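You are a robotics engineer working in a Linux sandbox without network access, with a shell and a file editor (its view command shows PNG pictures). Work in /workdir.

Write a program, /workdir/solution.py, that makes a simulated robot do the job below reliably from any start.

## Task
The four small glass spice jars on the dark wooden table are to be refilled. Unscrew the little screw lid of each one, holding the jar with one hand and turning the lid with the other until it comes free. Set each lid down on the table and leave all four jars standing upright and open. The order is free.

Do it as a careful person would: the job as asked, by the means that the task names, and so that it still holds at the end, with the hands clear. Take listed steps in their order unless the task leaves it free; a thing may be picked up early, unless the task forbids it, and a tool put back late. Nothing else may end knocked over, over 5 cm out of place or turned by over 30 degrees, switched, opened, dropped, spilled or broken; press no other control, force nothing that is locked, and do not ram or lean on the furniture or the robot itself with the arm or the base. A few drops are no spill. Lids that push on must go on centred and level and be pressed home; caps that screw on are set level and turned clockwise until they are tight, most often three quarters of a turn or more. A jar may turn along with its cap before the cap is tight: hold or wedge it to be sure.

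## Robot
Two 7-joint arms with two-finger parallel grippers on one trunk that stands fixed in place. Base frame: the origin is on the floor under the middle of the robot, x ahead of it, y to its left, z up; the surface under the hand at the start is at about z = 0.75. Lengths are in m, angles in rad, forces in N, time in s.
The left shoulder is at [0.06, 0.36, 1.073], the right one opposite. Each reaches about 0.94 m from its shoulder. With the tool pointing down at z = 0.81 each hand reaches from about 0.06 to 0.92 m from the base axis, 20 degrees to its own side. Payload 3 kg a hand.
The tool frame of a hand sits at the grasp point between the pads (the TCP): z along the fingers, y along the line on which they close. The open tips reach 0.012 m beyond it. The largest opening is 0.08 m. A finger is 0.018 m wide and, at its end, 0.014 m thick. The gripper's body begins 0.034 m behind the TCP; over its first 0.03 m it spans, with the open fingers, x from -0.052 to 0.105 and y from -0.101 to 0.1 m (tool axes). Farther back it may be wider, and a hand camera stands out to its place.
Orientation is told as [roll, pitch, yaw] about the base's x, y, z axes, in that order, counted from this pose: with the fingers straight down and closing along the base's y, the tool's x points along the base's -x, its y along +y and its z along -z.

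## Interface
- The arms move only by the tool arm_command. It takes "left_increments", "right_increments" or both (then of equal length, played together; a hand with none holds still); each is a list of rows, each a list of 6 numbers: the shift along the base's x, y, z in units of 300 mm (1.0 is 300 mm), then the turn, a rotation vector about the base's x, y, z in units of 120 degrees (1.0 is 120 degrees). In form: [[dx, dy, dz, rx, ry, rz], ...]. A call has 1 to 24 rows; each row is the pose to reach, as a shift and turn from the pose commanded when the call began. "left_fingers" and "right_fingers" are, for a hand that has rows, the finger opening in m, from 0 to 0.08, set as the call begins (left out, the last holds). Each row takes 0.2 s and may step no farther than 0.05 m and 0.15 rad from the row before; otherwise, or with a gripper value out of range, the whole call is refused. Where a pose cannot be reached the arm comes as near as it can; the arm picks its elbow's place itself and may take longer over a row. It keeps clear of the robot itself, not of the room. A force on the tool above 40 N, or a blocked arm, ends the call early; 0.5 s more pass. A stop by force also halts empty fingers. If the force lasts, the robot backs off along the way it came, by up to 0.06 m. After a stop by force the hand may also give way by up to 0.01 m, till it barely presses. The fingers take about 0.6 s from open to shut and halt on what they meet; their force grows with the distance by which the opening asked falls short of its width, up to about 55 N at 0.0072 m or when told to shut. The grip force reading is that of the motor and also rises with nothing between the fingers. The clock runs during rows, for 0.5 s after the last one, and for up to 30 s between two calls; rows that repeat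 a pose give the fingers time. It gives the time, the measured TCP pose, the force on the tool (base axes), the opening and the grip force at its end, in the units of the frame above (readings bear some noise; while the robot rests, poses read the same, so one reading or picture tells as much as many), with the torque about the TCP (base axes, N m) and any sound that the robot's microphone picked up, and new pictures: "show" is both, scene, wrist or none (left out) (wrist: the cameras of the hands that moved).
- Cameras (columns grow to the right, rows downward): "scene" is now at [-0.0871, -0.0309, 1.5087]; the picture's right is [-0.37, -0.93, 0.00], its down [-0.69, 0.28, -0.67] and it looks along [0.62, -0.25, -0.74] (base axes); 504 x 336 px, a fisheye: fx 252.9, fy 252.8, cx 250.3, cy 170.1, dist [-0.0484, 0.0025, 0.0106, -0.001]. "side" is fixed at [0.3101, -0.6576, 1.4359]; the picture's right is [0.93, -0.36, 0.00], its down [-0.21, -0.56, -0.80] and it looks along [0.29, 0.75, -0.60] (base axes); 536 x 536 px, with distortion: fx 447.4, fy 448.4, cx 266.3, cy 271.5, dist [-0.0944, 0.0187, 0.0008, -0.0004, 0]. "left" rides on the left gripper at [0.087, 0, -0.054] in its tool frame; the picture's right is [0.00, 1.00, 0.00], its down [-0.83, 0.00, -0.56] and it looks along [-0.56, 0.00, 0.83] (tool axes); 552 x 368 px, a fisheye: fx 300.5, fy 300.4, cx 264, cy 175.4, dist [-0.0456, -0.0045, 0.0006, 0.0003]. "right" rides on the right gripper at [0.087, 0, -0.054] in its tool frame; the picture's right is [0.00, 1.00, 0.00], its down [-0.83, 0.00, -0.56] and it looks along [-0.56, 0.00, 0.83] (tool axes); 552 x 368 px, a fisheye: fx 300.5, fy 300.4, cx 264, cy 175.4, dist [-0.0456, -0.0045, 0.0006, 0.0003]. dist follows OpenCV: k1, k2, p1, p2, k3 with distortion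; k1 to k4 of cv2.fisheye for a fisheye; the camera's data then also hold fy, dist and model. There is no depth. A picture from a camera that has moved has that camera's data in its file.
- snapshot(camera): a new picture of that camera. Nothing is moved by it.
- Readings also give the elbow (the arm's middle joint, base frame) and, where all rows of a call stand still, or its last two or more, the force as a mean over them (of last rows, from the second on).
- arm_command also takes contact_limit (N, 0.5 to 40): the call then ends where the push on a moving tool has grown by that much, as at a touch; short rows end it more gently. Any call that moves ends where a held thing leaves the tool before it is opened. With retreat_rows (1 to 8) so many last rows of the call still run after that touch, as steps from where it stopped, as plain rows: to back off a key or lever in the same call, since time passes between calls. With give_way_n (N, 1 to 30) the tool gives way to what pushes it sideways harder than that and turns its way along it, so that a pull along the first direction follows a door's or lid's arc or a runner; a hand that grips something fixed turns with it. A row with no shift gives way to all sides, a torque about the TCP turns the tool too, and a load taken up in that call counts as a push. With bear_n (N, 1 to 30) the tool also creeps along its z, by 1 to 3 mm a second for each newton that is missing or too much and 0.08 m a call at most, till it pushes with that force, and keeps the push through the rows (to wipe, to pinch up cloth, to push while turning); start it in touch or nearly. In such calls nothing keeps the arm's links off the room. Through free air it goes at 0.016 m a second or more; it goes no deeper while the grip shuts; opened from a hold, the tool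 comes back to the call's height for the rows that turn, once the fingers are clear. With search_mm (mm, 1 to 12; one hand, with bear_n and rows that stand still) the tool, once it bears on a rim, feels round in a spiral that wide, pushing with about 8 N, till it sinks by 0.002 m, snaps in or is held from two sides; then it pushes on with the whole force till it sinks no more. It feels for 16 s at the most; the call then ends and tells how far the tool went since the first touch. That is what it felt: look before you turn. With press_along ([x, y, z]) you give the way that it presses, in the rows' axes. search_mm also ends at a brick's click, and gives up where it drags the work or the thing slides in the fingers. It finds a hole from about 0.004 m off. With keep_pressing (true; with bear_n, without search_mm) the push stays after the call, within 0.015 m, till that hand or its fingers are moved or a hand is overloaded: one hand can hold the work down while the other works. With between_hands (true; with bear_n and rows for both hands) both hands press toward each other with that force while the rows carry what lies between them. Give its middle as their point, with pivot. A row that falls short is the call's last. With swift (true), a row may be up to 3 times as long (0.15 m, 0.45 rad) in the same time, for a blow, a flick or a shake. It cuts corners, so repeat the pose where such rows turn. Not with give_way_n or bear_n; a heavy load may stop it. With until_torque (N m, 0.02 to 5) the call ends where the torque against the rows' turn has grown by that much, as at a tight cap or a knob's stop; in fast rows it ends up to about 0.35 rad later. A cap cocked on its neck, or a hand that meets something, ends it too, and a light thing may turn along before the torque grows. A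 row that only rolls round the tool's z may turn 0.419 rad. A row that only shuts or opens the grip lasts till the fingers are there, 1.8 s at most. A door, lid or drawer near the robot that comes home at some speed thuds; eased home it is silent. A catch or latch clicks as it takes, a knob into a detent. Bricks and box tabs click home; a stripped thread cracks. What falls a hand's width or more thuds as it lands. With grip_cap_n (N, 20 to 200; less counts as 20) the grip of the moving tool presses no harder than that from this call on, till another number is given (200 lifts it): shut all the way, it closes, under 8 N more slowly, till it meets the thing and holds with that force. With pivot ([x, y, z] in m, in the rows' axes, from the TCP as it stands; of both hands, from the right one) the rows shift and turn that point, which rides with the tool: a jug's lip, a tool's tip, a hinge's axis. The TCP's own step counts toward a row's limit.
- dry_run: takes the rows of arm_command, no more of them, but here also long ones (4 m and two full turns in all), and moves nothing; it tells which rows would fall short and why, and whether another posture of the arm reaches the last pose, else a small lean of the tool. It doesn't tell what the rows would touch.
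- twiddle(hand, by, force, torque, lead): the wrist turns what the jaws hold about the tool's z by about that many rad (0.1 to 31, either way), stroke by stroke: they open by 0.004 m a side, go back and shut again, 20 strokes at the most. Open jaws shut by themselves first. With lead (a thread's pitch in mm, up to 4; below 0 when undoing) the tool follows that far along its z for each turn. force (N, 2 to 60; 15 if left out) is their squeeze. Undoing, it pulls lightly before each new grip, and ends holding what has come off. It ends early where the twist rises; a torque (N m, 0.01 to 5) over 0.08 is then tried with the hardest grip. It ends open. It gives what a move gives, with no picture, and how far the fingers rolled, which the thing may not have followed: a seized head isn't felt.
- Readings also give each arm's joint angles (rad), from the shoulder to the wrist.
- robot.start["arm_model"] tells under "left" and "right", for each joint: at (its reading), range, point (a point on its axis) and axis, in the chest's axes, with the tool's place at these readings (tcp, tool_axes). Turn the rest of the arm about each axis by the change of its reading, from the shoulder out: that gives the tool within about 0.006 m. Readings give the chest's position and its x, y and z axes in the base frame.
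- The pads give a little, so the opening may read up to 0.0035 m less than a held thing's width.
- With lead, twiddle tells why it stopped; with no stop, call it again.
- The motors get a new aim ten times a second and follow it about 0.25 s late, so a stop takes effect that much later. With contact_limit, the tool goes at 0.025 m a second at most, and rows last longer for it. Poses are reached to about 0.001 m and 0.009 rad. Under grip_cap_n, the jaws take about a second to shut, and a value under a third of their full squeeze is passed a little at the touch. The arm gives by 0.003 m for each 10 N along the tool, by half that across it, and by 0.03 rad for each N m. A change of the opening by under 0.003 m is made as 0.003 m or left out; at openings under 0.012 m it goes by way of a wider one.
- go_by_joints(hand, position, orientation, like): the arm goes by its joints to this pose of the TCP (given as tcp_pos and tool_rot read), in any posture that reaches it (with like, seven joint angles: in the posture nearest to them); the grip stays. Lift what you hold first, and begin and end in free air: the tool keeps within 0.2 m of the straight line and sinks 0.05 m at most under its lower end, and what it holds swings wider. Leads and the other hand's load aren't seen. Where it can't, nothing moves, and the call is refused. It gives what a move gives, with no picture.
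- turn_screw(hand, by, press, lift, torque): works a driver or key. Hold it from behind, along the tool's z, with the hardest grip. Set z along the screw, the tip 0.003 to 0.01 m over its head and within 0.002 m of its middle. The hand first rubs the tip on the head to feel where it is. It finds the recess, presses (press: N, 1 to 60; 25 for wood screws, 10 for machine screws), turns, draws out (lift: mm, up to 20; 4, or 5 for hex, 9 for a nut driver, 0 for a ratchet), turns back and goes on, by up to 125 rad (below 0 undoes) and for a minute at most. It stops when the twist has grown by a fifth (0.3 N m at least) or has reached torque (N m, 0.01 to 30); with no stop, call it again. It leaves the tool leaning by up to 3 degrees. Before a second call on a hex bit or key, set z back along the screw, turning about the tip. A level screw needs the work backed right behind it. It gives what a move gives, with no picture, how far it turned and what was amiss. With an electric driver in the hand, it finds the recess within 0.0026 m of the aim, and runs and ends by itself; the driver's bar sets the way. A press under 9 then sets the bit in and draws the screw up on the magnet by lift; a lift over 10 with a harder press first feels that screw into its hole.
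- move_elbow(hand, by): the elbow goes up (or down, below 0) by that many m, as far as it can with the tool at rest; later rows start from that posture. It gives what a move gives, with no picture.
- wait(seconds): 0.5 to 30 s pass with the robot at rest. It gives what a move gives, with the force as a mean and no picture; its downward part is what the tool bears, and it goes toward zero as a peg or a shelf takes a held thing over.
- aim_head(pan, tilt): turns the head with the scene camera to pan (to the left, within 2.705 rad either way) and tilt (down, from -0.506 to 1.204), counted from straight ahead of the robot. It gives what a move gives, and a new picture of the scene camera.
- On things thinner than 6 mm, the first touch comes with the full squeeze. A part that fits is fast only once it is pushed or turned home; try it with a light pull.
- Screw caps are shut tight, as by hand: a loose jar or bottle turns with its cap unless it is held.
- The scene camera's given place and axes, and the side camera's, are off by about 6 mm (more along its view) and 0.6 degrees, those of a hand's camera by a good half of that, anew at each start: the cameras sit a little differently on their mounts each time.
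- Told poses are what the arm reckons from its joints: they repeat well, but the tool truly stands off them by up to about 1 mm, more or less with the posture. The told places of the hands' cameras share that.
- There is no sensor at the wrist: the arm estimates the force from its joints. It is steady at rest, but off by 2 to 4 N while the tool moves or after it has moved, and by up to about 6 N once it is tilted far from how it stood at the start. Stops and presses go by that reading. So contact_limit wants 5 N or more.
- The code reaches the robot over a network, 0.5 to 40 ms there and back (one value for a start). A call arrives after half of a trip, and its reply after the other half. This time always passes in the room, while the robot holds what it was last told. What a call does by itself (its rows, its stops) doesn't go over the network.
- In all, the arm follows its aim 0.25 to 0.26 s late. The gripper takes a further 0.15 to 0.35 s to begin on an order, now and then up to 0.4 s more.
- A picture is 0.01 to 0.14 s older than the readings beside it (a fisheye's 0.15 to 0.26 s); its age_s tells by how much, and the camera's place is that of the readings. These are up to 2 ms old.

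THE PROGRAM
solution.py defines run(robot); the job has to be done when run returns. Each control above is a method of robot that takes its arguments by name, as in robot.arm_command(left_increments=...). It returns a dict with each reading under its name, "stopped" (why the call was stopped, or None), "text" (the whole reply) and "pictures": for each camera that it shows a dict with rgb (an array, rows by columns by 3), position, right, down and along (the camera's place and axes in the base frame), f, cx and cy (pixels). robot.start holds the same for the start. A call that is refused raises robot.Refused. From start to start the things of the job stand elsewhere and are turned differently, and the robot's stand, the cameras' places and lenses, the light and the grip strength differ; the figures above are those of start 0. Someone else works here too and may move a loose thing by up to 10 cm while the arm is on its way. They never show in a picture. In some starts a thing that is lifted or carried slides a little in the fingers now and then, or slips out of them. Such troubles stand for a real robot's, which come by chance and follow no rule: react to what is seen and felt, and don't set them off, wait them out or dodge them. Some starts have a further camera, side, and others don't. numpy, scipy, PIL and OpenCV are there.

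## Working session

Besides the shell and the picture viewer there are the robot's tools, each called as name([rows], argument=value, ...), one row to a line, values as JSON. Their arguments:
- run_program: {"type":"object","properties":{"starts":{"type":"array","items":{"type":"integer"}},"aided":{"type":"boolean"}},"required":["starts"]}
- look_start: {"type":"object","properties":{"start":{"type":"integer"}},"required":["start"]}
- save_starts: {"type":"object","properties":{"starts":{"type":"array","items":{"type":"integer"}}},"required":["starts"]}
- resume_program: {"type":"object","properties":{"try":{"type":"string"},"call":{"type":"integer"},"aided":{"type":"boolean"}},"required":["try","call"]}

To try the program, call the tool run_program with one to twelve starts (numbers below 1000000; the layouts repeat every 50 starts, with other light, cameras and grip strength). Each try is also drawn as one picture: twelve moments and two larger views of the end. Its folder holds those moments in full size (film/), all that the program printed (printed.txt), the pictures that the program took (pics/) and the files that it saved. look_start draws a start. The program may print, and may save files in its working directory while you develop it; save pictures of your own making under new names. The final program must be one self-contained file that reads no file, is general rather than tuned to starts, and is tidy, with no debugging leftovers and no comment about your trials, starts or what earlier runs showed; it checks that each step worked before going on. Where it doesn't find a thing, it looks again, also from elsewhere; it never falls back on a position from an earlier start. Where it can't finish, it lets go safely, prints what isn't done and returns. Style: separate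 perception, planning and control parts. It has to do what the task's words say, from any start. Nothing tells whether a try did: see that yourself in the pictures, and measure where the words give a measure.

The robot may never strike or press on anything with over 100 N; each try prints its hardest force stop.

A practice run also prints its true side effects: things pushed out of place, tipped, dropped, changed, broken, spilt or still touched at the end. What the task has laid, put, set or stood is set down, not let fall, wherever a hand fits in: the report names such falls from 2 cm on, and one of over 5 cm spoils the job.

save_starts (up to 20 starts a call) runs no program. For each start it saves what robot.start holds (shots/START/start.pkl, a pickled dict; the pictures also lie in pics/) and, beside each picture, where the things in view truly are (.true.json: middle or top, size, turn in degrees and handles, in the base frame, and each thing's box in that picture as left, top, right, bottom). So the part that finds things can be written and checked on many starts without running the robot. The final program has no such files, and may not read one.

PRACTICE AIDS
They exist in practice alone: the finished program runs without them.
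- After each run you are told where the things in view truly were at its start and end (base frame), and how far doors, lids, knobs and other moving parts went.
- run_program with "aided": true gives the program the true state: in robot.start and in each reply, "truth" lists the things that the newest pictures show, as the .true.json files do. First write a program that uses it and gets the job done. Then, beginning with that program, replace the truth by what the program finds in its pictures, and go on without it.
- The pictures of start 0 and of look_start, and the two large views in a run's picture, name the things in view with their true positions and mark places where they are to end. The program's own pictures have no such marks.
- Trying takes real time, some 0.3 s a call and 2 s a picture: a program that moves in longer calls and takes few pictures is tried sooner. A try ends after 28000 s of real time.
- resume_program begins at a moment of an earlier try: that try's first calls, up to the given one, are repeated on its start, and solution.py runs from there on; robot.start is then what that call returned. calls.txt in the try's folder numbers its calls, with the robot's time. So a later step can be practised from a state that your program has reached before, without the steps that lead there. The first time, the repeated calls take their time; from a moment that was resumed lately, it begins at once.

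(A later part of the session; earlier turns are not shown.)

```bash
cd /workdir; cat dev/p5_plan.py
```

```text
# ======================================================================================
# Planning
# ======================================================================================

HOVER_Z = TABLE_Z + 0.25
HOLD_Z = TABLE_Z + 0.063
HOLD_OPENING = 0.07
HOLD_STANDOFF = 0.035
LID_OPENING = 0.056
LID_CARRY_Z = JAR_TOP + 0.033
LOW_LIFT, LIFT_OVER_LIDS, LIFT_OVER_JARS = 0.007, 0.032, 0.125
STROKE = 80.0
NO_SPHERES = np.empty((0, 4))


def padded(spheres):
    """Spheres with a safety margin: a small one on the hand, a larger one on the arm's links."""
    radii = spheres[..., 3:]
    return np.concatenate([spheres[..., :3], radii + np.maximum(0.35 * (radii - 0.015), 0.002)], axis=-1)


def shifted_to(spheres, places, lift=0.0):
    """Copies (place, sphere, xyzr) of spheres, shifted from the origin to each of the places."""
    return spheres + np.pad(at_height(places, lift), ((0, 0), (0, 1)))[:, None]


def gaps_between(spheres, others):
    a, b = spheres[..., :3], others[..., :3]
    squares = (a ** 2).sum(-1)[..., None] + (b ** 2).sum(-1)[..., None, :] - 2 * a @ np.swapaxes(b, -1, -2)
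    return np.sqrt(np.abs(squares)) - spheres[..., 3:] - others[..., None, :, 3]


def gaps_to_posts(spheres, posts):
    """Gaps (..., sphere, post) to upright cylinders (x, y, radius, top) that stand on the table."""
    aside = distance(spheres[..., None, :], posts) - posts[:, 2]
    above = spheres[..., 2:3] - posts[:, 3]
    return np.hypot(aside.clip(0), above.clip(0)) - spheres[..., 3:]


def as_posts(places, top):
    return np.array([[x, y, JAR_RADIUS + 0.006, top + 0.004] for x, y in places]).reshape(-1, 4)


@dataclass
class Room:
    """Everything that an arm has to keep clear of."""
    table: Table
    jars: list
    lids: list
    robot: np.ndarray

    HALF_WIDTH = 0.68
    HEAD_MAST = np.array([[-0.12, 0.0, 0.1, 1.7]])

    def without(self, place):
        return replace(self, jars=[xy for xy in self.jars if xy is not place],
                       lids=[xy for xy in self.lids if xy is not place])

    def beside(self, arm, joints, opening=FULL_OPENING):
        return replace(self, robot=padded(arm.spheres(joints, opening)[0]))

    def clearance(self, spheres):
        """The least gap between each set of spheres and the things on the table."""
        spheres = padded(spheres)
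        posts = np.vstack([as_posts(self.jars, JAR_TOP), as_posts(self.lids, LAID_LID_TOP),
                           self.table.pumpkin + [0, 0, 0.012, 0.01], self.HEAD_MAST])
        from_crates = self.table.from_crates[self.table.grid.index(spheres)] - 0.015
        to_crates = np.hypot(from_crates.clip(0), (spheres[..., 2] - CRATE_TOP).clip(0)) - spheres[..., 3]
        return np.minimum(gaps_to_posts(spheres, posts).min(-1), to_crates).min(-1)

    def admits(self, arm, joints, opening=FULL_OPENING):
        """Whether all these postures keep off the things, the table, the walls and the robot itself."""
        spheres = arm.spheres(joints, opening)
        moving = padded(spheres[:, Arm.MOVING])
        return bool((moving[..., 2] - moving[..., 3]).min() > TABLE_Z
                    and (np.abs(moving[..., 1]) + moving[..., 3]).max() < self.HALF_WIDTH
                    and self.clearance(spheres[:, Arm.MOVING]).min() > 0
                    and gaps_between(moving, self.robot).min(initial=1.0) > 0
                    and gaps_between(spheres[:, Arm.WRIST_AND_HAND], spheres[:, Arm.UPPER_ARM]).min() > 0.03)

    def has_room(self, places, from_edge, from_things):
        """Whether places lie on the bare table with so much room around them."""
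        free = self.table.may_carry(places, from_edge, from_things)
        for xy in self.jars + self.lids:
            free &= distance(places, xy) > JAR_RADIUS + from_things
        return free

    def spots(self, spacing, from_edge, from_things):
        places = Grid(*WORK_AREA, spacing).points.reshape(-1, 2)
        return places[self.has_room(places, from_edge, from_things)]

    def nearness_to_edge(self, places, within):
        return (within - self.table.from_edge[self.table.grid.index(places)]).clip(0)

    def nearness_to_crates(self, places, within):
        return (within - self.table.from_crates[self.table.grid.index(places)]).clip(0)


@dataclass
class Reach:
    """One arm's way: by its joints to the first pose, and from there straight from pose to pose."""
    hand: str
    poses: list
    postures: np.ndarray


@dataclass
class Opening:
    """How one jar is opened where it stands, the room that this takes, and the room that its lid must leave."""
    heading: float
    holder: Reach
    turner: Reach
    swept: np.ndarray
    reserved: np.ndarray


@dataclass
class Transfer:
    """How a jar or a loose lid is taken by its top and set down at the end of a route."""
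    route: list
    lift: float
    reach: Reach
    swept: np.ndarray


def hold_poses(xy, heading):
    """Above, before and around the jar's body, with the hand level and its camera up."""
    axes = attitude(heading, 88.0, 180.0)
    back = -direction(heading)
    return [(at_height(xy, z) + offset * back, axes)
            for z, offset in ((HOVER_Z, HOLD_STANDOFF), (HOLD_Z, HOLD_STANDOFF), (HOLD_Z, 0.002))]


def turn_poses(xy, heading):
    """High and close above the lid, and on it as a stroke begins and ends, leaning away from the holder."""
    begin, end = (attitude(heading + 180.0 + sweep, 18.0) for sweep in (-STROKE / 2, STROKE / 2))
    grip = at_height(xy, JAR_TOP - 0.003)
    away = direction(heading)
    return [(at_height(xy, HOVER_Z) + 0.04 * away, begin), (grip + 0.05 * UP + 0.015 * away, begin),
            (grip, begin), (grip, end)]


def shortest_routes(grid, cost, start):
    """For each cell that can be reached from a place, the cell before it on the cheapest route."""
    first = tuple(int(i) for i in grid.index(start))
    before, frontier = {}, [(0.0, first, None)]
    steps = [(i, j, np.hypot(i, j)) for i in (-1, 0, 1) for j in (-1, 0, 1) if i or j]
    while frontier:
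        spent, cell, source = heapq.heappop(frontier)
        if cell in before:
            continue
        before[cell] = source
        for i, j, length in steps:
            near = (cell[0] + i, cell[1] + j)
            inside = 0 <= near[0] < grid.shape[0] and 0 <= near[1] < grid.shape[1]
            if inside and near not in before and np.isfinite(cost[near]):
                heapq.heappush(frontier, (spent + length * cost[near], near, cell))
    return before


class Passage:
    """The routes between the things that are open to a hand with its load, from where it takes the load."""

    RANGE = 0.6
    LOAD_FOOT = np.column_stack([at_height((JAR_RADIUS - 0.003) * ring(8), TABLE_Z + 0.004), np.full(8, 0.004)])

    def __init__(self, thing, axes, lift, room):
        self.start, self.axes, self.lift, self.room = thing.place, axes, lift, room
        self.shape = np.vstack([place_hand(thing.kind.grip_z * UP, axes, LID_OPENING), self.LOAD_FOOT])

    def gaps(self, places, lift=0.0):
        return self.room.clearance(shifted_to(self.shape, places, lift))

    def _map(self):
        grid = Grid.around(self.start, self.RANGE, 0.01)
        over_table = self.room.table.may_carry(grid.points, 0.01, -0.01)
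        gaps = np.full(grid.shape, -1.0)
        gaps[over_table] = self.gaps(grid.points[over_table], self.lift)
        passable = gaps >= np.clip(gaps[grid.index(self.start)], -0.02, 0.002)
        cost = 1 + 400 * (0.025 - gaps).clip(0) + 400 * self.room.nearness_to_edge(grid.points, 0.06)
        return grid, shortest_routes(grid, np.where(passable, cost, np.inf), self.start)

    def route(self, target):
        """The places on the way to a target, or None."""
        grid, before = self._map
        cells = [tuple(int(i) for i in grid.index(target))]
        if distance(target, self.start) > self.RANGE or cells[0] not in before:
            return None
        while before[cells[-1]]:
            cells.append(before[cells[-1]])
        return [self.start] + [grid.points[cell] for cell in cells[-3:0:-2]] + [target]


def in_the_way(places, top, reserved):
    """Whether a thing at each of these places would stand where the arms or their loads have to go later."""
    return gaps_to_posts(reserved, as_posts(places, top)).min(0, initial=1.0) < 0.01


def lid_place_cost(places, start, room, reserved):
    """A lid is best set down close by, with bare table around it, and out of the way."""
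    return (distance(places, start) + 2 * room.nearness_to_edge(places, 0.15) + room.nearness_to_crates(places, 0.16)
            + 0.5 * in_the_way(places, LAID_LID_TOP, reserved))


class Planner:
    """Finds ways for the arms from their resting postures."""

    def __init__(self, arms, resting):
        self.arms, self.resting = arms, resting

    @staticmethod
    def awkwardness(xy):
        """How far places lie outside the patch where both arms work with ease."""
        return np.linalg.norm((np.abs(xy - np.array([0.52, 0.0])) - [0.08, 0.17]).clip(0), axis=-1)

    def with_other_at_rest(self, room, hand):
        return room.beside(self.arms[OTHER[hand]], self.resting[OTHER[hand]])

    def can_take_pose(self, hand, position, axes):
        arm = self.arms[hand]
        return bool((arm.margin(arm.postures(position, axes, samples=48)) > 0.15).any())

    def can_swing(self, hand, start, end, room):
        return room.admits(self.arms[hand], np.linspace(start, end, 24))

    def can_follow(self, hand, joints, poses, room):
        """Whether the arm can go on from a posture straight through the poses, and from there back to rest."""
        arm = self.arms[hand]
        (position,), (axes,) = arm.tool(joints)
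        (path,), (keeps_up,) = arm.follow(joints, along([(position, axes)] + poses))
        return bool(keeps_up and arm.margin(path).min() > 0.1 and room.admits(arm, path, LID_OPENING)
                    and self.can_swing(hand, path[-1], self.resting[hand], room))

    def reach(self, hand, poses, room, opening):
        """The most natural posture from which the arm follows the poses, or None."""
        arm = self.arms[hand]
        starts = arm.postures(*poses[0], samples=48)
        starts = starts[arm.margin(starts) > 0.15]
        if not len(starts):
            return None
        paths, keeps_up = arm.follow(starts, poses[:1] + along(poses))
        margins = arm.margin(paths).min(1)
        effort = np.linalg.norm(starts - self.resting[hand], axis=1) - 3 * np.minimum(margins, 0.5)
        for k in np.argsort(effort):
            if (keeps_up[k] and margins[k] > 0.15 and room.admits(arm, paths[k], opening)
                    and self.can_swing(hand, self.resting[hand], starts[k], room)):
                return Reach(hand, poses, paths[k])
        return None

    def swept(self, reach, opening):
        """The low spheres that an arm passes through on its way."""
        spheres = self.arms[reach.hand].spheres(reach.postures, opening)[:, Arm.MOVING].reshape(-1, 4)
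        return padded(spheres[spheres[:, 2] - spheres[:, 3] < JAR_TOP + 0.03])

    def openings(self, jar, room):
        """Ways to open a jar where it stands, the best first."""
        around = room.without(jar)
        choices = []
        for heading in np.arange(-150.0, 151.0, 10.0):
            hands = [place_hand(*pose, HOLD_OPENING) for pose in hold_poses(jar, heading)[1:]]
            hands += [place_hand(*pose, LID_OPENING) for pose in along(turn_poses(jar, heading)[1:])]
            gap = around.clearance(np.vstack(hands))
            for hand in HANDS:
                if gap > 0 and -SIDE[hand] * heading >= -30:
                    awkward = abs(heading + 75 * SIDE[hand]) / 90 - SIDE[hand] * jar[1]
                    choices.append((awkward - 40 * min(gap, 0.025), hand, heading))
        for _, hand, heading in sorted(choices):
            holder = self.reach(hand, hold_poses(jar, heading), self.with_other_at_rest(around, hand), HOLD_OPENING)
            if holder is None:
                continue
            held = around.beside(self.arms[hand], holder.postures[-1], 2 * JAR_RADIUS)
            turner = self.reach(OTHER[hand], turn_poses(jar, heading), held, LID_OPENING)
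            with_slack = replace(room, robot=held.robot + [0, 0, 0, 0.004])
            if turner and self.lid_way(turner.hand, turner.postures[-1], with_slack, NO_SPHERES):
                swept = np.vstack([self.swept(holder, FULL_OPENING), self.swept(turner, FULL_OPENING)])
                yield Opening(heading, holder, turner, swept, NO_SPHERES)

    def lid_way(self, hand, joints, room, reserved):
        """Poses that take a freed lid up, across and down to a nearby place on the table, or None."""
        (start,), (axes,) = self.arms[hand].tool(joints)
        places = room.spots(0.02, 0.05, 0.045)
        places = places[distance(places, start) < 0.35]
        cost = lid_place_cost(places, start, room, reserved)
        choices = []
        for sweep in (0.0, -0.7, -1.4, 0.7):
            turned = turn(2, sweep) @ axes
            hands = shifted_to(place_hand(LAID_LID_TOP * UP, turned, LID_OPENING), places)
            free = (room.clearance(hands) > 0.006) & (gaps_between(hands, room.robot).min((1, 2), initial=1.0) > 0.01)
            choices += [(cost[k] + 0.02 * abs(sweep), k, turned, free) for k in np.flatnonzero(free)]
        for _, k, turned, untried in sorted(choices, key=lambda choice: choice[0]):
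            if untried[k]:
                untried &= distance(places, places[k]) > 0.03
                poses = [(at_height(start, LID_CARRY_Z), axes)]
                poses += [(at_height(places[k], z), turned) for z in (LID_CARRY_Z, LAID_LID_TOP + 0.012, HOVER_Z)]
                if self.can_take_pose(hand, *poses[2]) and self.can_follow(hand, joints, poses, room):
                    return poses[:3]
        return None

    def transfers(self, thing, room, lift, targets, costs, suits=lambda target: True):
        """Ways to take a thing from above and carry it to a target that suits, the best first; one for each grip."""
        around, grip_z = room.without(thing.place), thing.kind.grip_z
        grip = at_height(thing.place, grip_z)
        choices = []
        for heading, lean in itertools.product(np.arange(-180.0, 180.0, 20.0), thing.kind.leans):
            passage = Passage(thing, attitude(heading, lean), lift, around)
            gap = around.clearance(place_hand(grip, passage.axes, LID_OPENING))
            for hand in HANDS:
                if gap > 0 and self.can_take_pose(hand, grip, passage.axes):
                    gaps = passage.gaps(targets)
                    awkward = abs(heading) / 120 + abs(lean) / 50 + 2 * distance(grip, self.arms[hand].shoulder)
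                    total = costs + awkward - 60 * min(gap, 0.02) - 40 * np.minimum(gaps, 0.02)
                    choices += [(total[k], hand, passage, targets[k]) for k in np.flatnonzero(gaps > 0.001)]
        tries_left = {(hand, passage): 4 for _, hand, passage, _ in choices}
        for _, hand, passage, target in sorted(choices, key=lambda choice: choice[0]):
            if not tries_left[hand, passage] or not self.can_take_pose(hand, at_height(target, grip_z), passage.axes):
                continue
            route = suits(tuple(target)) and passage.route(target)
            if route:
                ends = [[at_height(xy, z) for z in (HOVER_Z, grip_z + LOW_LIFT)] for xy in (grip, target)]
                way = ends[0] + [at_height(xy, grip_z + lift) for xy in route] + ends[1][::-1]
                reach = self.reach(hand, [(position, passage.axes) for position in way],
                                   self.with_other_at_rest(around, hand), 2 * LID_RADIUS)
                tries_left[hand, passage] = 0 if reach else tries_left[hand, passage] - 1
                if reach:
                    swept = np.vstack([self.swept(reach, LID_OPENING), *shifted_to(passage.LOAD_FOOT, route)])
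                    yield Transfer(route, lift, reach, swept)

    def ways_into_the_clear(self, jar, room, lift, reserved):
        """Ways to move a jar to where it can be opened without hindering the others; best so near that it may stay."""
        around = room.without(jar.place)
        nearby = jar.home + 0.03 * ring(12)
        places = np.vstack([nearby[around.has_room(nearby, 0.045, 0.035)], around.spots(0.04, 0.07, 0.07)])
        places = places[distance(places, jar.place) > 0.02]
        cost = (distance(places, jar.place) + 3 * self.awkwardness(places) + in_the_way(places, JAR_TOP, reserved)
                + 0.4 * (distance(places, jar.home) > IN_PLACE))

        @functools.cache
        def can_be_opened(target):
            tried = target + np.vstack([[0.0, 0.0], 0.008 * ring(3)])
            return all(any(self.openings(xy, replace(around, jars=around.jars + [xy]))) for xy in tried)

        return self.transfers(jar, room, lift, places, 5 * cost, can_be_opened)

    def ways_home(self, jar, room, lift, reserved):
        """Ways to put a jar back where it stood, or as near to there as is safe."""
        places = Grid.around(jar.home, 0.028, 0.007).points.reshape(-1, 2)
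        places = places[(distance(places, jar.home) < 0.03) & room.table.may_carry(places, 0.025)]
        cost = (distance(places, jar.home) + 2 * room.nearness_to_edge(places, 0.045)
                + 0.01 * in_the_way(places, JAR_TOP, reserved))
        return self.transfers(jar, room, lift, places, 30 * cost)

    def ways_aside(self, lid, room, lift, reserved):
        """Ways to take up a loose lid and set it down out of the way."""
        places = room.without(lid.place).spots(0.02, 0.05, 0.045)
        return self.transfers(lid, room, lift, places, 5 * lid_place_cost(places, lid.place, room, reserved))

    def steps(self, things, room):
        """What can be done now, as (thing, plan), the most pressing first.

        Fallen lids are cleared up first. Jars are moved before any is opened, and put back after all are open,
        the last one first. For a thing on which a plan has failed, another is chosen.
        """
        def choose(plans, thing):
            return [None, *itertools.islice(plans, 2 * thing.failures + 1)][-1]

        def reserved_by_others(thing):
            ahead = [plan.swept for jar, plan in openings.items() if plan and jar is not thing]
            back = [move.swept for jar in away if jar is not thing or jar.kind is SHUT_JAR for move in jar.moves]
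            return np.vstack([NO_SPHERES] + ahead + back)

        def moves(loads, ways, lifts):
            for lift, thing in itertools.product(lifts, loads):
                plan = choose(ways(thing, room, lift, reserved_by_others(thing)), thing)
                if plan:
                    yield thing, plan

        shut = sorted((thing for thing in things if thing.kind is SHUT_JAR), key=lambda t: -self.awkwardness(t.place))
        away = sorted((thing for thing in things if thing.is_away()), key=lambda thing: -thing.moved_at)
        fallen = [thing for thing in things if thing.kind is LID and not thing.set_down]
        openings = {jar: choose(self.openings(jar.place, room), jar) for jar in shut if jar.failures < 2}
        hemmed_in = [jar for jar in shut if not openings.get(jar)]
        yield from moves(fallen, self.ways_aside, [LOW_LIFT, LIFT_OVER_LIDS])
        yield from moves(hemmed_in, self.ways_into_the_clear, [LOW_LIFT])
        for jar, plan in openings.items():
            if plan:
                yield jar, replace(plan, reserved=reserved_by_others(jar))
        yield from moves(hemmed_in, self.ways_into_the_clear, [LIFT_OVER_LIDS, LIFT_OVER_JARS])
        returning = [jar for jar in away if jar.kind is OPEN_JAR]
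        yield from moves(returning, self.ways_home, [LOW_LIFT])
        hindering = [thing for thing in things if thing.kind is LID and not thing.moves
                     and in_the_way([thing.place], LAID_LID_TOP, reserved_by_others(thing)).any()]
        yield from moves(hindering, self.ways_aside, [LOW_LIFT])
        yield from moves(returning, self.ways_home, [LIFT_OVER_LIDS, LIFT_OVER_JARS])
```

```bash
cd /workdir; cat dev/p1_view.py dev/p2_lids.py
```

```text
# ======================================================================================
# Perception
# ======================================================================================

class View:
    """A picture with its camera, and with the pixels that the robot covers."""

    def __init__(self, camera, picture, robot_spheres, mount_error=None):
        self.camera = camera
        self.picture = picture
        self.told_position = np.array(picture["position"], float)
        told_axes = np.array([picture["right"], picture["down"], picture["along"]], float)
        self.told_axes = Rotation.from_matrix(told_axes).as_matrix()
        self.correct(np.zeros(6) if mount_error is None else mount_error)
        self.rgb = np.asarray(picture["rgb"], np.float32)
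        self.uncovered = self._uncovered(robot_spheres)

    def correct(self, mount_error):
        """Apply the camera's mounting error: a shift and a turn in its own axes."""
        self.position = self.told_position + mount_error[:3] @ self.told_axes
        self.axes = Rotation.from_rotvec(mount_error[3:]).as_matrix() @ self.told_axes

    def project(self, points):
        x, y, z = np.moveaxis((points - self.position) @ self.axes.T, -1, 0)
        radius = np.hypot(x, y) + 1e-12
        angle = np.minimum(np.arctan2(radius, z), 1.4)
        k = self.picture.get("dist", (0, 0, 0, 0))
        scale = angle * np.polyval([k[3], k[2], k[1], k[0], 1.0], angle ** 2) / radius
        return np.stack([self.picture["cx"] + self.picture["f"] * x * scale,
                         self.picture["cy"] + self.picture.get("fy", self.picture["f"]) * y * scale], axis=-1)

    def sample(self, image, pixels):
        flat = pixels.reshape(-1, pixels.shape[-2], 2).astype(np.float32)
        values = cv2.remap(image, flat[..., 0], flat[..., 1], cv2.INTER_LINEAR)
        return values.reshape(pixels.shape[:-1] + image.shape[2:])

    def sees(self, points):
        return self.sample(self.uncovered, self.project(np.atleast_2d(points))) > 0.99

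    def paint_spheres(self, image, spheres, value, extra_pixels=0):
        offsets = spheres[:, :3] - self.position
        ranges = np.linalg.norm(offsets, axis=1)
        ahead = (offsets @ self.axes[2] > 0.3 * ranges) & (ranges > 1.3 * spheres[:, 3])
        for sphere, reach in zip(spheres[ahead], ranges[ahead]):
            radius = 1.1 * self.picture["f"] * np.arcsin(sphere[3] / reach) + extra_pixels
            cv2.circle(image, tuple(int(v) for v in self.project(sphere[:3])), int(radius), value, -1)

    def _uncovered(self, robot_spheres):
        rows, columns = np.indices(self.rgb.shape[:2])
        off_axis = np.hypot(columns - self.picture["cx"], rows - self.picture["cy"]) / self.picture["f"]
        uncovered = (off_axis < 0.95).astype(np.float32)
        self.paint_spheres(uncovered, robot_spheres, 0.0, extra_pixels=4)
        return uncovered

    def tints(self, blur):
        """Brightness, redness, and the yellowness that the table's wood lacks; all logarithmic."""
        red, green, blue = np.moveaxis(np.log(cv2.GaussianBlur(self.rgb, (0, 0), blur) + 8.0), -1, 0)
        return red, red - green, green - blue - 0.6 * (red - green)

    def lid_likeness(self, blur, colour_cap=np.inf):
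        """Lids are brighter and yellower than whatever lies around them."""
        brightness, redness, yellowness = self.tints(blur)
        return brightness + np.minimum(0.35 * redness + 0.9 * yellowness, colour_cap)

    def spice_likeness(self):
        """Spices are brighter, redder or yellower than the wood that shows around them."""
        brightness, redness, yellowness = self.tints(0.7)
        return brightness + 0.6 * redness + 0.4 * yellowness


class Grid:
    """Square cells over a rectangle of the base frame's x and y."""

    def __init__(self, low, high, cell):
        self.low, self.cell = np.array(low, float), cell
        axes = [np.arange(a, b, cell) for a, b in zip(low, high)]
        self.points = np.stack(np.meshgrid(*axes, indexing="ij"), axis=-1)
        self.shape = self.points.shape[:2]

    @classmethod
    def around(cls, xy, reach, cell):
        return cls(np.asarray(xy)[:2] - reach, np.asarray(xy)[:2] + reach + cell / 2, cell)

    def index(self, xy):
        cells = np.rint((np.asarray(xy)[..., :2] - self.low) / self.cell).astype(int)
        return tuple(np.moveaxis(np.clip(cells, 0, np.subtract(self.shape, 1)), -1, 0))

    def peaks(self, score, least, apart):
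        """The local maxima of a score as (score, xy), the best first."""
        highest = ndimage.maximum_filter(score, 2 * int(apart / self.cell) + 1)
        cells = np.argwhere((score == highest) & (score > least))
        return sorted(((score[i, j], self.points[i, j]) for i, j in cells), key=lambda peak: -peak[0])


WORK_AREA = (0.2, -0.6), (1.05, 0.75)
TINT_WEIGHTS = np.float32([1.0, 2.5, 2.5])


def ring(count):
    angles = np.arange(count) * 2 * np.pi / count
    return np.column_stack([np.cos(angles), np.sin(angles)])


def disc_scores(view, grid, top):
    """For each cell, how well the lid or the spice at that height stands out on all sides; -1 if unseen."""
    plane = view.project(at_height(grid.points, top))
    if top == SPICE_TOP:
        upper = lower = view.sample(view.spice_likeness(), plane)
    else:
        upper = view.sample(view.lid_likeness(0.7, colour_cap=0.6), plane)
        lower = view.sample(view.lid_likeness(0.7), view.project(at_height(grid.points, top - LID_HEIGHT)))
    away = grid.points - view.position[:2]
    pixel = np.hypot(np.linalg.norm(away, axis=-1), view.position[2] - top).mean() / view.picture["f"]
    gap = float(np.clip(1.8 * pixel, 0.0035, 0.007))

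    def shifted(image, offset):
        matrix = np.float32([[1, 0, offset[1] / grid.cell], [0, 1, offset[0] / grid.cell]])
        return cv2.warpAffine(image, matrix, image.shape[::-1], flags=cv2.INTER_LINEAR | cv2.WARP_INVERSE_MAP,
                              borderMode=cv2.BORDER_REPLICATE)

    contrasts = []
    for outward in ring(16):
        inner, outer = outward * (LID_RADIUS - gap), outward * (LID_RADIUS + gap)
        top_edge = np.minimum(shifted(upper, inner), shifted(upper, 0.4 * inner)) - shifted(upper, outer)
        bottom_edge = shifted(lower, inner) - shifted(lower, outer)
        contrasts.append(np.tanh(np.where(away @ outward > 0, top_edge, bottom_edge)))
    score = np.sort(contrasts, axis=0)[2:10].mean(0)
    seen = ndimage.minimum_filter(view.sample(view.uncovered, plane), int(2 * LID_RADIUS / grid.cell)) > 0.99
    return np.where(seen, score, -1.0)


def wall_scores(view, grid):
    """For each cell, how much of the sides and the foot of a jar standing there shows as an edge."""
    tints = np.dstack(view.tints(0.8)) * TINT_WEIGHTS
    away = grid.points - view.position[:2]
    grazing = np.arccos(np.clip(-JAR_RADIUS / np.linalg.norm(away, axis=-1, keepdims=True).clip(1e-6), -1, 1))
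    share = np.concatenate([np.zeros(8), np.linspace(0, 1, 10)[1:-1], np.ones(8)])
    angles = np.arctan2(away[..., 1:], away[..., :1]) + grazing + share * 2 * (np.pi - grazing)
    outward = np.stack([np.cos(angles), np.sin(angles), np.zeros_like(angles)], axis=-1)
    side = np.linspace(TABLE_Z + 0.01, SPICE_TOP, 8)
    axis = at_height(grid.points, 0.0)[:, :, None] + np.outer([*side, *[TABLE_Z + 0.003] * 8, *side], UP)
    inside, outside = (view.sample(tints, view.project(axis + radius * outward))
                       for radius in (JAR_RADIUS - 0.0025, JAR_RADIUS + 0.0005))
    seen = view.sees(axis + (JAR_RADIUS + 0.002) * outward) & view.sees(axis + (JAR_RADIUS - 0.004) * outward)
    return (seen * np.tanh(np.linalg.norm(inside - outside, axis=-1) / 0.4)).sum(-1) / seen.sum(-1).clip(12)


def rim_scores(view, grid):
    """For each cell, how well the thin speckled ring of an open jar's rim shows there."""
    rims = at_height(grid.points, RIM_TOP)
    per_mm = 0.001 * view.picture["f"] / np.linalg.norm(rims - view.position, axis=-1).mean()
    brightness = view.tints(0.6)[0]
    detail = cv2.GaussianBlur(np.abs(brightness - cv2.GaussianBlur(brightness, (0, 0), per_mm)), (0, 0), per_mm / 2)
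    inside, on, outside = (view.sample(detail, view.project(rims[:, :, None] + at_height(radius * ring(32), 0.0)))
                           for radius in NECK_RADIUS + np.array([-0.006, -0.001, 0.004]))
    return np.sort(np.tanh((on - (inside + outside) / 2) / 0.05), axis=-1)[..., :24].mean(-1)


def fit_jar(views, xy, reach):
    """The place within reach of a guess where a jar's outline best meets the edges, and how well."""
    grid = Grid.around(xy, reach, 0.001)
    score = np.mean([wall_scores(view, grid) for view in views], axis=0)
    best = np.argmax(score - 0.05 * (distance(grid.points, xy) / reach) ** 2)
    return grid.points.reshape(-1, 2)[best], float(score.flat[best])


def lid_outline(view, centre):
    """Points on the outline of a lid whose top has this centre: their pixels and outward normals."""
    away = centre[:2] - view.position[:2]
    start = np.arctan2(away[1], away[0])
    grazing = np.arccos(np.clip(-LID_RADIUS / max(np.linalg.norm(away), 1e-6), -1, 1))
    far = np.linspace(-grazing, grazing, 26)[1:-1]
    near = np.linspace(grazing, 2 * np.pi - grazing, 12)[1:-1]
    sides = np.repeat([-grazing, grazing], 4)
    angles = start + np.concatenate([far, near, sides])
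    depths = np.concatenate([np.full(len(far), 0.0008), np.full(len(near), LID_HEIGHT),
                             np.tile(np.linspace(0.003, LID_HEIGHT - 0.002, 4), 2)])
    outward = np.column_stack([np.cos(angles), np.sin(angles), np.zeros(len(angles))])
    points = centre + LID_RADIUS * outward - np.outer(depths, UP)
    tangents = np.cross(UP, outward)
    tangents[-len(sides):] = UP
    pixels = view.project(points)
    normals = (view.project(points + 1e-4 * tangents) - pixels)[:, ::-1] * [1, -1]
    normals /= np.linalg.norm(normals, axis=1, keepdims=True) + 1e-12
    normals *= np.sign((normals * (view.project(points + 1e-4 * outward) - pixels)).sum(1))[:, None]
    return points - centre, pixels, normals


def fit_lid(view, xy, top):
    """Fit a lid's outline to the edges near it. Gives the centre of its top and the share of edges met."""
    likeness = view.lid_likeness(0.6)
    centre = at_height(xy, top)
    per_mm = 0.001 * view.picture["f"] / np.linalg.norm(centre - view.position)
    for search_mm in (4.0, 2.5, 1.5, 1.5):
        offsets, pixels, normals = lid_outline(view, centre)
        reach = max(search_mm * per_mm, 2.0)
        steps = np.linspace(-reach, reach, 41)
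        probes = pixels[:, None] + steps[:, None] * normals[:, None]
        drop = view.sample(likeness, probes - normals[:, None]) - view.sample(likeness, probes + normals[:, None])
        drop = ndimage.gaussian_filter1d(drop, 0.4 / (steps[1] - steps[0]), axis=1, mode="nearest")
        best = drop.argmax(1)
        weights = np.clip(drop.max(1) / 0.25, 0, 1) * (best > 0) * (best < len(steps) - 1)
        edges = pixels + steps[best, None] * normals
        tolerance = max(0.5, 0.4 * per_mm)

        def misses(point):
            return ((view.project(point + offsets) - edges) * normals).sum(1) / tolerance

        def residuals(point):
            return np.append(weights * misses(point), (point[2] - top) / 0.003)

        centre = optimize.least_squares(residuals, centre, loss="soft_l1", x_scale=0.001).x
    return centre, float(np.mean((weights > 0.3) & (np.abs(misses(centre)) < 2)))


@dataclass(eq=False)
class Sighting:
    """The centre of a lid's top, or of the spice in an open jar, as one picture shows it."""
    view: View
    ray: np.ndarray
    top: float
    quality: float

    @classmethod
    def through(cls, view, point, top, quality):
        return cls(view, view.axes @ (point - view.position) / np.linalg.norm(point - view.position), top, quality)

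    def place(self, top=None):
        """Where the thing is, or where it would be with its top at another height."""
        ray = self.ray @ self.view.axes
        return (self.view.position + ray * ((top or self.top) - self.view.position[2]) / ray[2])[:2]

    def miss(self, xy):
        """The angle, as a small vector, by which the ray passes the thing if it is at that place."""
        toward = self.view.axes @ (at_height(xy, self.top) - self.view.position)
        return toward / np.linalg.norm(toward) - self.ray


def sight_lids(view, top, grid, allowed):
    """The lids with their tops at that height that a view shows in the allowed cells, the clearest first."""
    score = np.where(allowed, disc_scores(view, grid, top), -1.0)
    found = []
    for contrast, xy in grid.peaks(score, 0.1, 0.009)[:12]:
        centre, support = fit_lid(view, xy, top)
        from_above = view.position[2] - centre[2] > 0.4 * np.linalg.norm(centre - view.position)
        if support > 0.6 and abs(centre[2] - top) < 0.03 and from_above:
            found.append(Sighting.through(view, centre, top, contrast * support ** 2))
    distinct = []
    for sighting in sorted(found, key=lambda s: -s.quality):
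        if all(distance(sighting.place(), other.place()) > 2 * LID_RADIUS for other in distinct):
            distinct.append(sighting)
    return distinct


def group_sightings(sightings, tolerance):
    """Sightings from different views, grouped by the lid that they show."""
    groups = []
    for sighting in sorted(sightings, key=lambda s: -s.quality):
        open_groups = [group for group in groups if all(s.view is not sighting.view for s in group)]
        gaps = [distance(np.mean([s.place() for s in group], axis=0), sighting.place()) for group in open_groups]
        if gaps and min(gaps) < tolerance:
            open_groups[int(np.argmin(gaps))].append(sighting)
        else:
            groups.append([sighting])
    return groups


def sight_open_jars(views, grid, allowed):
    """Groups of sightings of the spice that shows from above in upright open jars."""
    scores = np.array([disc_scores(view, grid, SPICE_TOP) for view in views]).clip(0)
    groups = []
    for _, xy in grid.peaks(allowed * (scores.sum(0) - scores.max(0)), 0.08, 0.015)[:12]:
        witnesses = [(view, score[grid.index(xy)]) for view, score in zip(views, scores) if score[grid.index(xy)] > 0]
        xy, fit = fit_jar([view for view, _ in witnesses], xy, 0.006)
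        if fit > 0.2:
            groups.append([Sighting.through(view, at_height(xy, SPICE_TOP), SPICE_TOP, score)
                           for view, score in witnesses])
    return groups


def clarity(track):
    return sum(sorted(sighting.quality for sighting in track)[-3:])


def find_things(views, table, tolerance):
    """Shut jars, open jars and loose lids, each as its sightings. Where two claim a sighting, the clearer has it."""
    grid = Grid(*WORK_AREA, 0.003)
    allowed = table.may_carry(grid.points, -0.01, -0.01)
    groups = sight_open_jars(views, grid, allowed)
    for top in (JAR_TOP, LAID_LID_TOP):
        groups += group_sightings([s for view in views for s in sight_lids(view, top, grid, allowed)], tolerance)
    tracks = []
    for group in sorted(groups, key=clarity, reverse=True):
        claimed = [s for track in tracks for s in track]
        own = [s for s in group if not any(s.view is c.view and distance(s.place(), c.place(s.top)) < LID_RADIUS
                                           for c in claimed)]
        if len(own) > 1 and clarity(own) > 0.3 and all(distance(own[0].place(), t[0].place()) > 0.03 for t in tracks):
            tracks.append(own)
    return tracks


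def sight_again(view, top, xy, tolerance):
    """The sighting of a thing in a view from close by, or None if it is not at its place."""
    if top == SPICE_TOP:
        grid = Grid.around(xy, 0.03, 0.001)
        peaks = grid.peaks(rim_scores(view, grid) + 0.5 * wall_scores(view, grid), 0.45, 0.03)
        sightings = [Sighting.through(view, at_height(place, top), top, score) for score, place in peaks]
    else:
        grid = Grid.around(xy, 0.06, 0.0015)
        sightings = [sighting for reach in (0.002, 0.03)
                     for sighting in sight_lids(view, top, grid, distance(grid.points, xy) < reach)]
    best = max(sightings, key=lambda sighting: sighting.quality, default=None)
    return best if best and distance(best.place(), xy) < tolerance else None


def shifted_between_pads(before, after, grasp_point):
    """Whether the thing between a hand's pads has moved sideways from one picture of its camera to the next."""
    column, row = np.rint(before.project(grasp_point)).astype(int)
    first, second = (cv2.GaussianBlur(np.log(view.rgb + 8.0), (0, 0), 1.0) for view in (before, after))
    match = cv2.matchTemplate(second[row - 95:row + 40, column - 70:column + 70],
                              first[row - 85:row + 30, column - 40:column + 40], cv2.TM_CCOEFF_NORMED).max(0)
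    return abs(match.argmax() - len(match) // 2) > 3


def foot_offset(upright, upright_grasp, view, grasp):
    """Where the foot of a jar held by its top is, from under the hand: by the lean that best restores its upright look."""
    facing = at_height(upright.position - upright_grasp, 0.0) / distance(upright.position, upright_grasp)
    axes = np.array([facing, np.cross(UP, facing), UP])
    across, height = np.mgrid[-0.031:0.031:14j, -0.012:0.08:36j].reshape(2, -1)
    face = np.column_stack([np.sqrt((JAR_RADIUS ** 2 - across ** 2).clip(0)), across, height]) @ axes
    offsets = 0.003 * np.mgrid[-16:17, -6:7].reshape(2, -1).T @ axes[:2]
    leans = Rotation.from_rotvec(np.cross(offsets, UP) / (JAR_TOP - 0.01 - TABLE_Z))
    feet = at_height(grasp + offsets, TABLE_Z) + np.outer(NECK_RADIUS * np.sin(leans.magnitude()), UP)
    then, now = at_height(upright_grasp, TABLE_Z) + face, feet[:, None] + face @ leans.inv().as_matrix()
    seen = (upright.sees(then) & view.sees(now))[..., None]

    def pattern(source, points):
        tints = source.sample(np.dstack(source.tints(2.0)) * TINT_WEIGHTS, source.project(points))
        tints = seen * (tints - (seen * tints).sum(1, keepdims=True) / seen.sum(1, keepdims=True).clip(1))
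        return tints / np.linalg.norm(tints, axis=(1, 2), keepdims=True).clip(1e-6)

    match = (pattern(upright, then) * pattern(view, now)).sum((1, 2)) * (seen.mean((1, 2)) > 0.4)
    return offsets[np.argmax(match - 2 * np.linalg.norm(offsets, axis=1))]


class Calibration:
    """How the cameras sit on their mounts, learnt from lids that were seen at rest from several poses."""

    HAND_SPREAD = np.array([0.002, 0.002, 0.003, 0.004, 0.004, 0.004])
    RAY_NOISE = 0.0015

    def __init__(self):
        self.errors = {camera: np.zeros(6) for camera in HANDS + ("scene",)}
        self.spread = np.array([self.HAND_SPREAD, self.HAND_SPREAD, 2 * self.HAND_SPREAD])
        self.tracks = []

    def tolerance(self):
        """How far apart two cameras may place the same thing."""
        return 0.02 if self.tracks else 0.04

    def misses(self, track, xy):
        weights = [1 / np.hypot(self.RAY_NOISE, 0.0005 / np.linalg.norm(at_height(xy, s.top) - s.view.position))
                   for s in track]
        return np.concatenate([weight * s.miss(xy) for weight, s in zip(weights, track)])

    def locate(self, track):
        """The place that best explains the sightings of one lid."""
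        return optimize.least_squares(lambda xy: self.misses(track, xy), track[-1].place(),
                                      loss="soft_l1", x_scale=0.001).x

    def learn(self, tracks):
        """Adjust the mounting errors and the lids' places together, over these tracks and the earlier ones."""
        self.tracks = tracks = self.tracks + tracks
        views = {sighting.view for track in tracks for sighting in track}

        def residuals(unknowns):
            self.errors = dict(zip(self.errors, unknowns[:18].reshape(3, 6) * self.spread))
            for view in views:
                view.correct(self.errors[view.camera])
            places = unknowns[18:].reshape(-1, 2) / 1000
            return np.concatenate([unknowns[:18]] + [self.misses(*pair) for pair in zip(tracks, places)])

        guess = [(np.array(list(self.errors.values())) / self.spread).ravel()]
        guess += [1000 * track[-1].place() for track in tracks]
        residuals(optimize.least_squares(residuals, np.concatenate(guess), loss="soft_l1", f_scale=2.0, max_nfev=12).x)
```

```bash
cd /workdir; cat dev/p4_things.py; cat dev/dbg.py; cat dev/build.sh; cat dev/lg.py; cat dev/xc.py; ls runs | tail -20
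```

```text
@dataclass(eq=False)
class Thing:
    """A jar or a loose lid, with its sightings in the latest survey and what has been done with it."""
    kind: Kind
    place: np.ndarray
    track: list = field(default_factory=list)
    moves: list = field(default_factory=list)
    moved_at: float = 0.0
    lid_in_doubt: bool = False
    set_down: bool = False
    failures: int = 0

    @property
    def home(self):
        """Where it stood before the robot first moved it."""
        return self.moves[0].route[0] if self.moves else self.place

    def is_away(self):
        return self.kind is not LID and distance(self.place, self.home) > IN_PLACE

    def lid_may_sit_askew(self):
        return self.kind is SHUT_JAR and self.lid_in_doubt

    def likeness(self, seen):
        """How much speaks for a thing that was seen being this one; it may have been moved in the meantime."""
        if seen.kind is not self.kind and not (self.lid_in_doubt and seen.kind is not LID):
            return 0.0
        return max(min(clarity(seen.track), 1.0) - 0.2 - np.sqrt(min(distance(self.place, seen.place), 0.2)), 0.0)

    def __str__(self):
        return f"the {self.kind.name} at x = {self.place[0]:.2f}, y = {self.place[1]:.2f}"


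class Inventory:
    """The jars and the loose lids, followed from survey to survey."""

    def __init__(self):
        self.things = []

    def of(self, *kinds):
        return [thing for thing in self.things if thing.kind in kinds]

    def missing(self, kind):
        """How many jars, or how many lids of open jars, have not been found so far."""
        if kind is LID:
            return max(len(self.of(OPEN_JAR)) - len(self.of(LID)), 0)
        return JAR_COUNT - len(self.of(SHUT_JAR, OPEN_JAR))

    def all_seen(self):
        return not self.missing(SHUT_JAR) and not self.missing(LID) and all(thing.track for thing in self.things)

    def update(self, tracks, calibration):
        kinds = {kind.top: kind for kind in (SHUT_JAR, OPEN_JAR, LID)}
        found = [Thing(kinds[track[0].top], calibration.locate(track), track) for track in tracks]
        likeness = np.array([[thing.likeness(seen) for seen in found] for thing in self.things], ndmin=2)
        matches = {self.things[i]: found[j] for i, j in zip(*optimize.linear_sum_assignment(-likeness))
                   if likeness[i, j] > 0}
        for thing in self.things:
            seen = matches.get(thing, Thing(thing.kind, thing.place))
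            thing.kind, thing.track = seen.kind, seen.track
            if distance(seen.place, thing.place) > 0.015:
                thing.place, thing.failures = seen.place, 0
            elif not thing.lid_may_sit_askew():
                thing.place = seen.place
        for kind in (SHUT_JAR, LID):
            new = [seen for seen in found if seen.kind is kind and seen not in matches.values()]
            self.things += [seen for seen in new if clarity(seen.track) > 0.5][:self.missing(kind)]




# ---- development logging only ----
import pickle as _pk
_LOG=[]
import builtins as _b
_F=open('trace.txt','w')
def print(*a):
    _b.print(*a,file=_F,flush=True)
    if not(str(a[0]).startswith(' ') or str(a[0])[:4].isupper()): _b.print(*a)
_call=Body.call
def _r(a,n=4): return np.round(np.array(a,float),n).tolist()
def _logged(self,control,**a):
    rep=_call(self,control,**a)
    if control=='snapshot':
        _LOG.append(dict(tag=_TAG[-1],pictures=rep['pictures'],truth=rep.get('truth'),state={k:v for k,v in self.state.items() if k not in('pictures','truth','text')}))
        if rep.get('truth') and a['camera']=='scene': print('    truth',[(t['name'][0],t['centre'],t['tilt']) for t in rep['truth'] if t['name'] in('lid','spice jar')])
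        return rep
    if control=='wait': return rep
    h=a.get('hand') or ('left' if 'left_increments' in a else 'right'); s=self.state; o=OTHER[h]
    print(f"    t={s['time']:.1f} {_TAG[-1]} {control[:3]} {h[0]} p={s[h+'_tcp_pos']} F={s[h+'_force']} Tz={s[h+'_ft_torque'][2]} w={s[h+'_gripper_width']} oF={s[o+'_force']} ow={s[o+'_gripper_width']}",rep.get('stopped') or '',[l for l in rep['text'].split('\n') if 'sound' in l or 'hear' in l or 'short' in l] or '')
    return rep
Body.call=_logged
_TAG=['-']
def _wrap(name,before=None,after=None):
    f=getattr(Job,name)
    def g(self,*a,**k):
        _TAG.append(name)
        if before: print(name.upper(),before(self,*a))
        try: r=f(self,*a,**k)
        finally: _TAG.pop()
        if after: print(name.upper(),after(self,r,*a))
        return r
    setattr(Job,name,g)
_wrap('survey',after=lambda s,r,*a:f"t={s.body.state['time']:.0f} P{_r(s.table.pumpkin[:,:3],2)} "+' '.join(f"{t.kind.name[0].upper()}{_r(t.place,3)}{len(t.track)}:{clarity(t.track):.2f}" for t in s.inventory.things))
_wrap('sight',after=lambda s,r,h,t,*a:f"{h} {t.kind.name} {_r(r.place())} d={_r(1000*(r.place()-t.place),1)} q={r.quality:.2f}")
_wrap('open_jar',before=lambda s,j,p:f"{_r(j.place,3)} holder {p.holder.hand} {p.heading}")
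_wrap('transfer',before=lambda s,j,p:f"{p.reach.hand} {j.kind.name} lift {p.lift} {_r(p.route[0],3)} -> {_r(p.route[-1],3)} z-axis {_r(p.reach.poses[0][1][:,2],2)}")
_wrap('lid_lifts',after=lambda s,r,*a:r)
for _n in ('hold_jar','unscrew','lay_lid_down','calibrate','rest','carry'): _wrap(_n)
_run=run
def run(robot):
    try: _run(robot)
    finally:
        _pk.dump(_LOG,open('log.pkl','wb')); _F.close()
_sbp=shifted_between_pads
def shifted_between_pads(before,after,g):
    column, row = np.rint(before.project(g)).astype(int)
    first, second = (cv2.GaussianBlur(np.log(view.rgb + 8.0), (0, 0), 1.0) for view in (before, after))
    m = cv2.matchTemplate(second[row - 95:row + 40, column - 70:column + 70], first[row - 85:row + 30, column - 40:column + 40], cv2.TM_CCOEFF_NORMED)
    r=_sbp(before,after,g)
    print('SHIFT',r,(int(column),int(row)),int(m.max(0).argmax()-30),round(float(m.max()),3),round(float(m[10,30]),3),'alt',round(float(max(m[:,:26].max(),m[:,35:].max())),3))
    return r
_fo=foot_offset
def foot_offset(*a):
    r=_fo(*a); print('FOOT',_r(1000*r,0)); return r
_wrap('stand_up')
_carry=Job.carry
def _c(self,hand,kind,plan):
    up=self.view(hand),self.body.pose(hand)[0]
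    _carry(self,hand,kind,plan)
    if kind is not LID: print('ENDFOOT',_r(1000*_fo(*up,self.view(hand),self.body.pose(hand)[0]),0),'dz',_r(1000*(self.body.pose(hand)[0][2]-kind.grip_z),1))
Job.carry=_c
cd /workdir/dev; cat p[0-9]_*.py $1 > ../solution.py; python3 -c "import ast;ast.parse(open('/workdir/solution.py').read())"; wc -l ../solution.py
import sys,pickle,numpy as np
from PIL import Image, ImageDraw
L=pickle.load(open(f'/workdir/runs/{sys.argv[1]}/log.pkl','rb')); t0,t1=map(float,sys.argv[2:4])
ims=[];last=None
for e in L:
    (c,p),=list(e['pictures'].items())[:1]
    t=e['state']['time']
    if t0<=t<=t1 and c!='scene' and e['tag']!='survey' and (last is None or t-last>0.3):
        last=t
        im=Image.fromarray(p['rgb']).crop((130,0,400,368)); ImageDraw.Draw(im).text((3,3),f"{t:.0f} {e['tag']} {c} w={e['state'][c+'_gripper_width']}",fill='yellow'); ims.append(im)
ims=ims[:12]
W=Image.new('RGB',(270*6,368*((len(ims)+5)//6)))
for i,im in enumerate(ims): W.paste(im,(270*(i%6),368*(i//6)))
W.save('/workdir/dev/t.png')

class X:
    def __init__(s,robot):
        s.b=Body(robot); b=s.b
        s.h=min(HANDS,key=lambda h:b.pose(h)[0][2]); s.p,s.a=b.aims[s.h]; print(s.h,'axes',np.round(s.a,2).tolist(), robot.start.get('stopped')); s.show('start')
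    def show(s,tag):
        b,h=s.b,s.h; st=b.state
        r=b.call("snapshot",camera=h)
        p,a=b.pose(h)
        tr=[t for t in (r.get('truth') or []) if t['name']=='spice jar' and distance(t['centre'],p)<0.065]
        rel=[(t['centre'],t['tilt'],t.get('turn',t.get('yaw'))) for t in tr]
        print(f"{tag:14s} hand",np.round(p,4).tolist(),'F',st[h+'_force'],'T',st[h+'_ft_torque'],'w',st[h+'_gripper_width'],'jar',rel)
    def open(s,w,**k): s.b.move(s.h,[s.b.aims[s.h]],**{s.h+'_fingers':w},**k); s.show(f'fingers {w}')
    def to(s,x=0,y=0,z=0,step=0.004,**k):
        r=s.b.move(s.h,[(s.p+s.a@np.array([x,y,z])/1000,s.a)],step,**k); s.show(f'to {x},{y},{z} {"STOP" if r else ""}')
    def wait(s,t): s.b.call('wait',seconds=t); s.show(f'wait {t}')
    def tilt(s,roll=0,pitch=0,yaw=0,x=0,y=0,z=0):
        r=np.radians
        s.b.move(s.h,[(s.p+s.a@np.array([x,y,z])/1000,s.a@turn(2,r(roll))@turn(1,r(pitch))@turn(0,r(yaw)))],0.004); s.show(f'r{roll} p{pitch} y{yaw} x{x}')
059_start745
060_start717
061_start725
061_start733
061_start748
062_start748
063_start748
064_start736
065_start117
065_start211
065_start308
065_start314
065_start322
065_start330
065_start338
065_start534
065_start539
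065_start717
065_start722
065_start745
```

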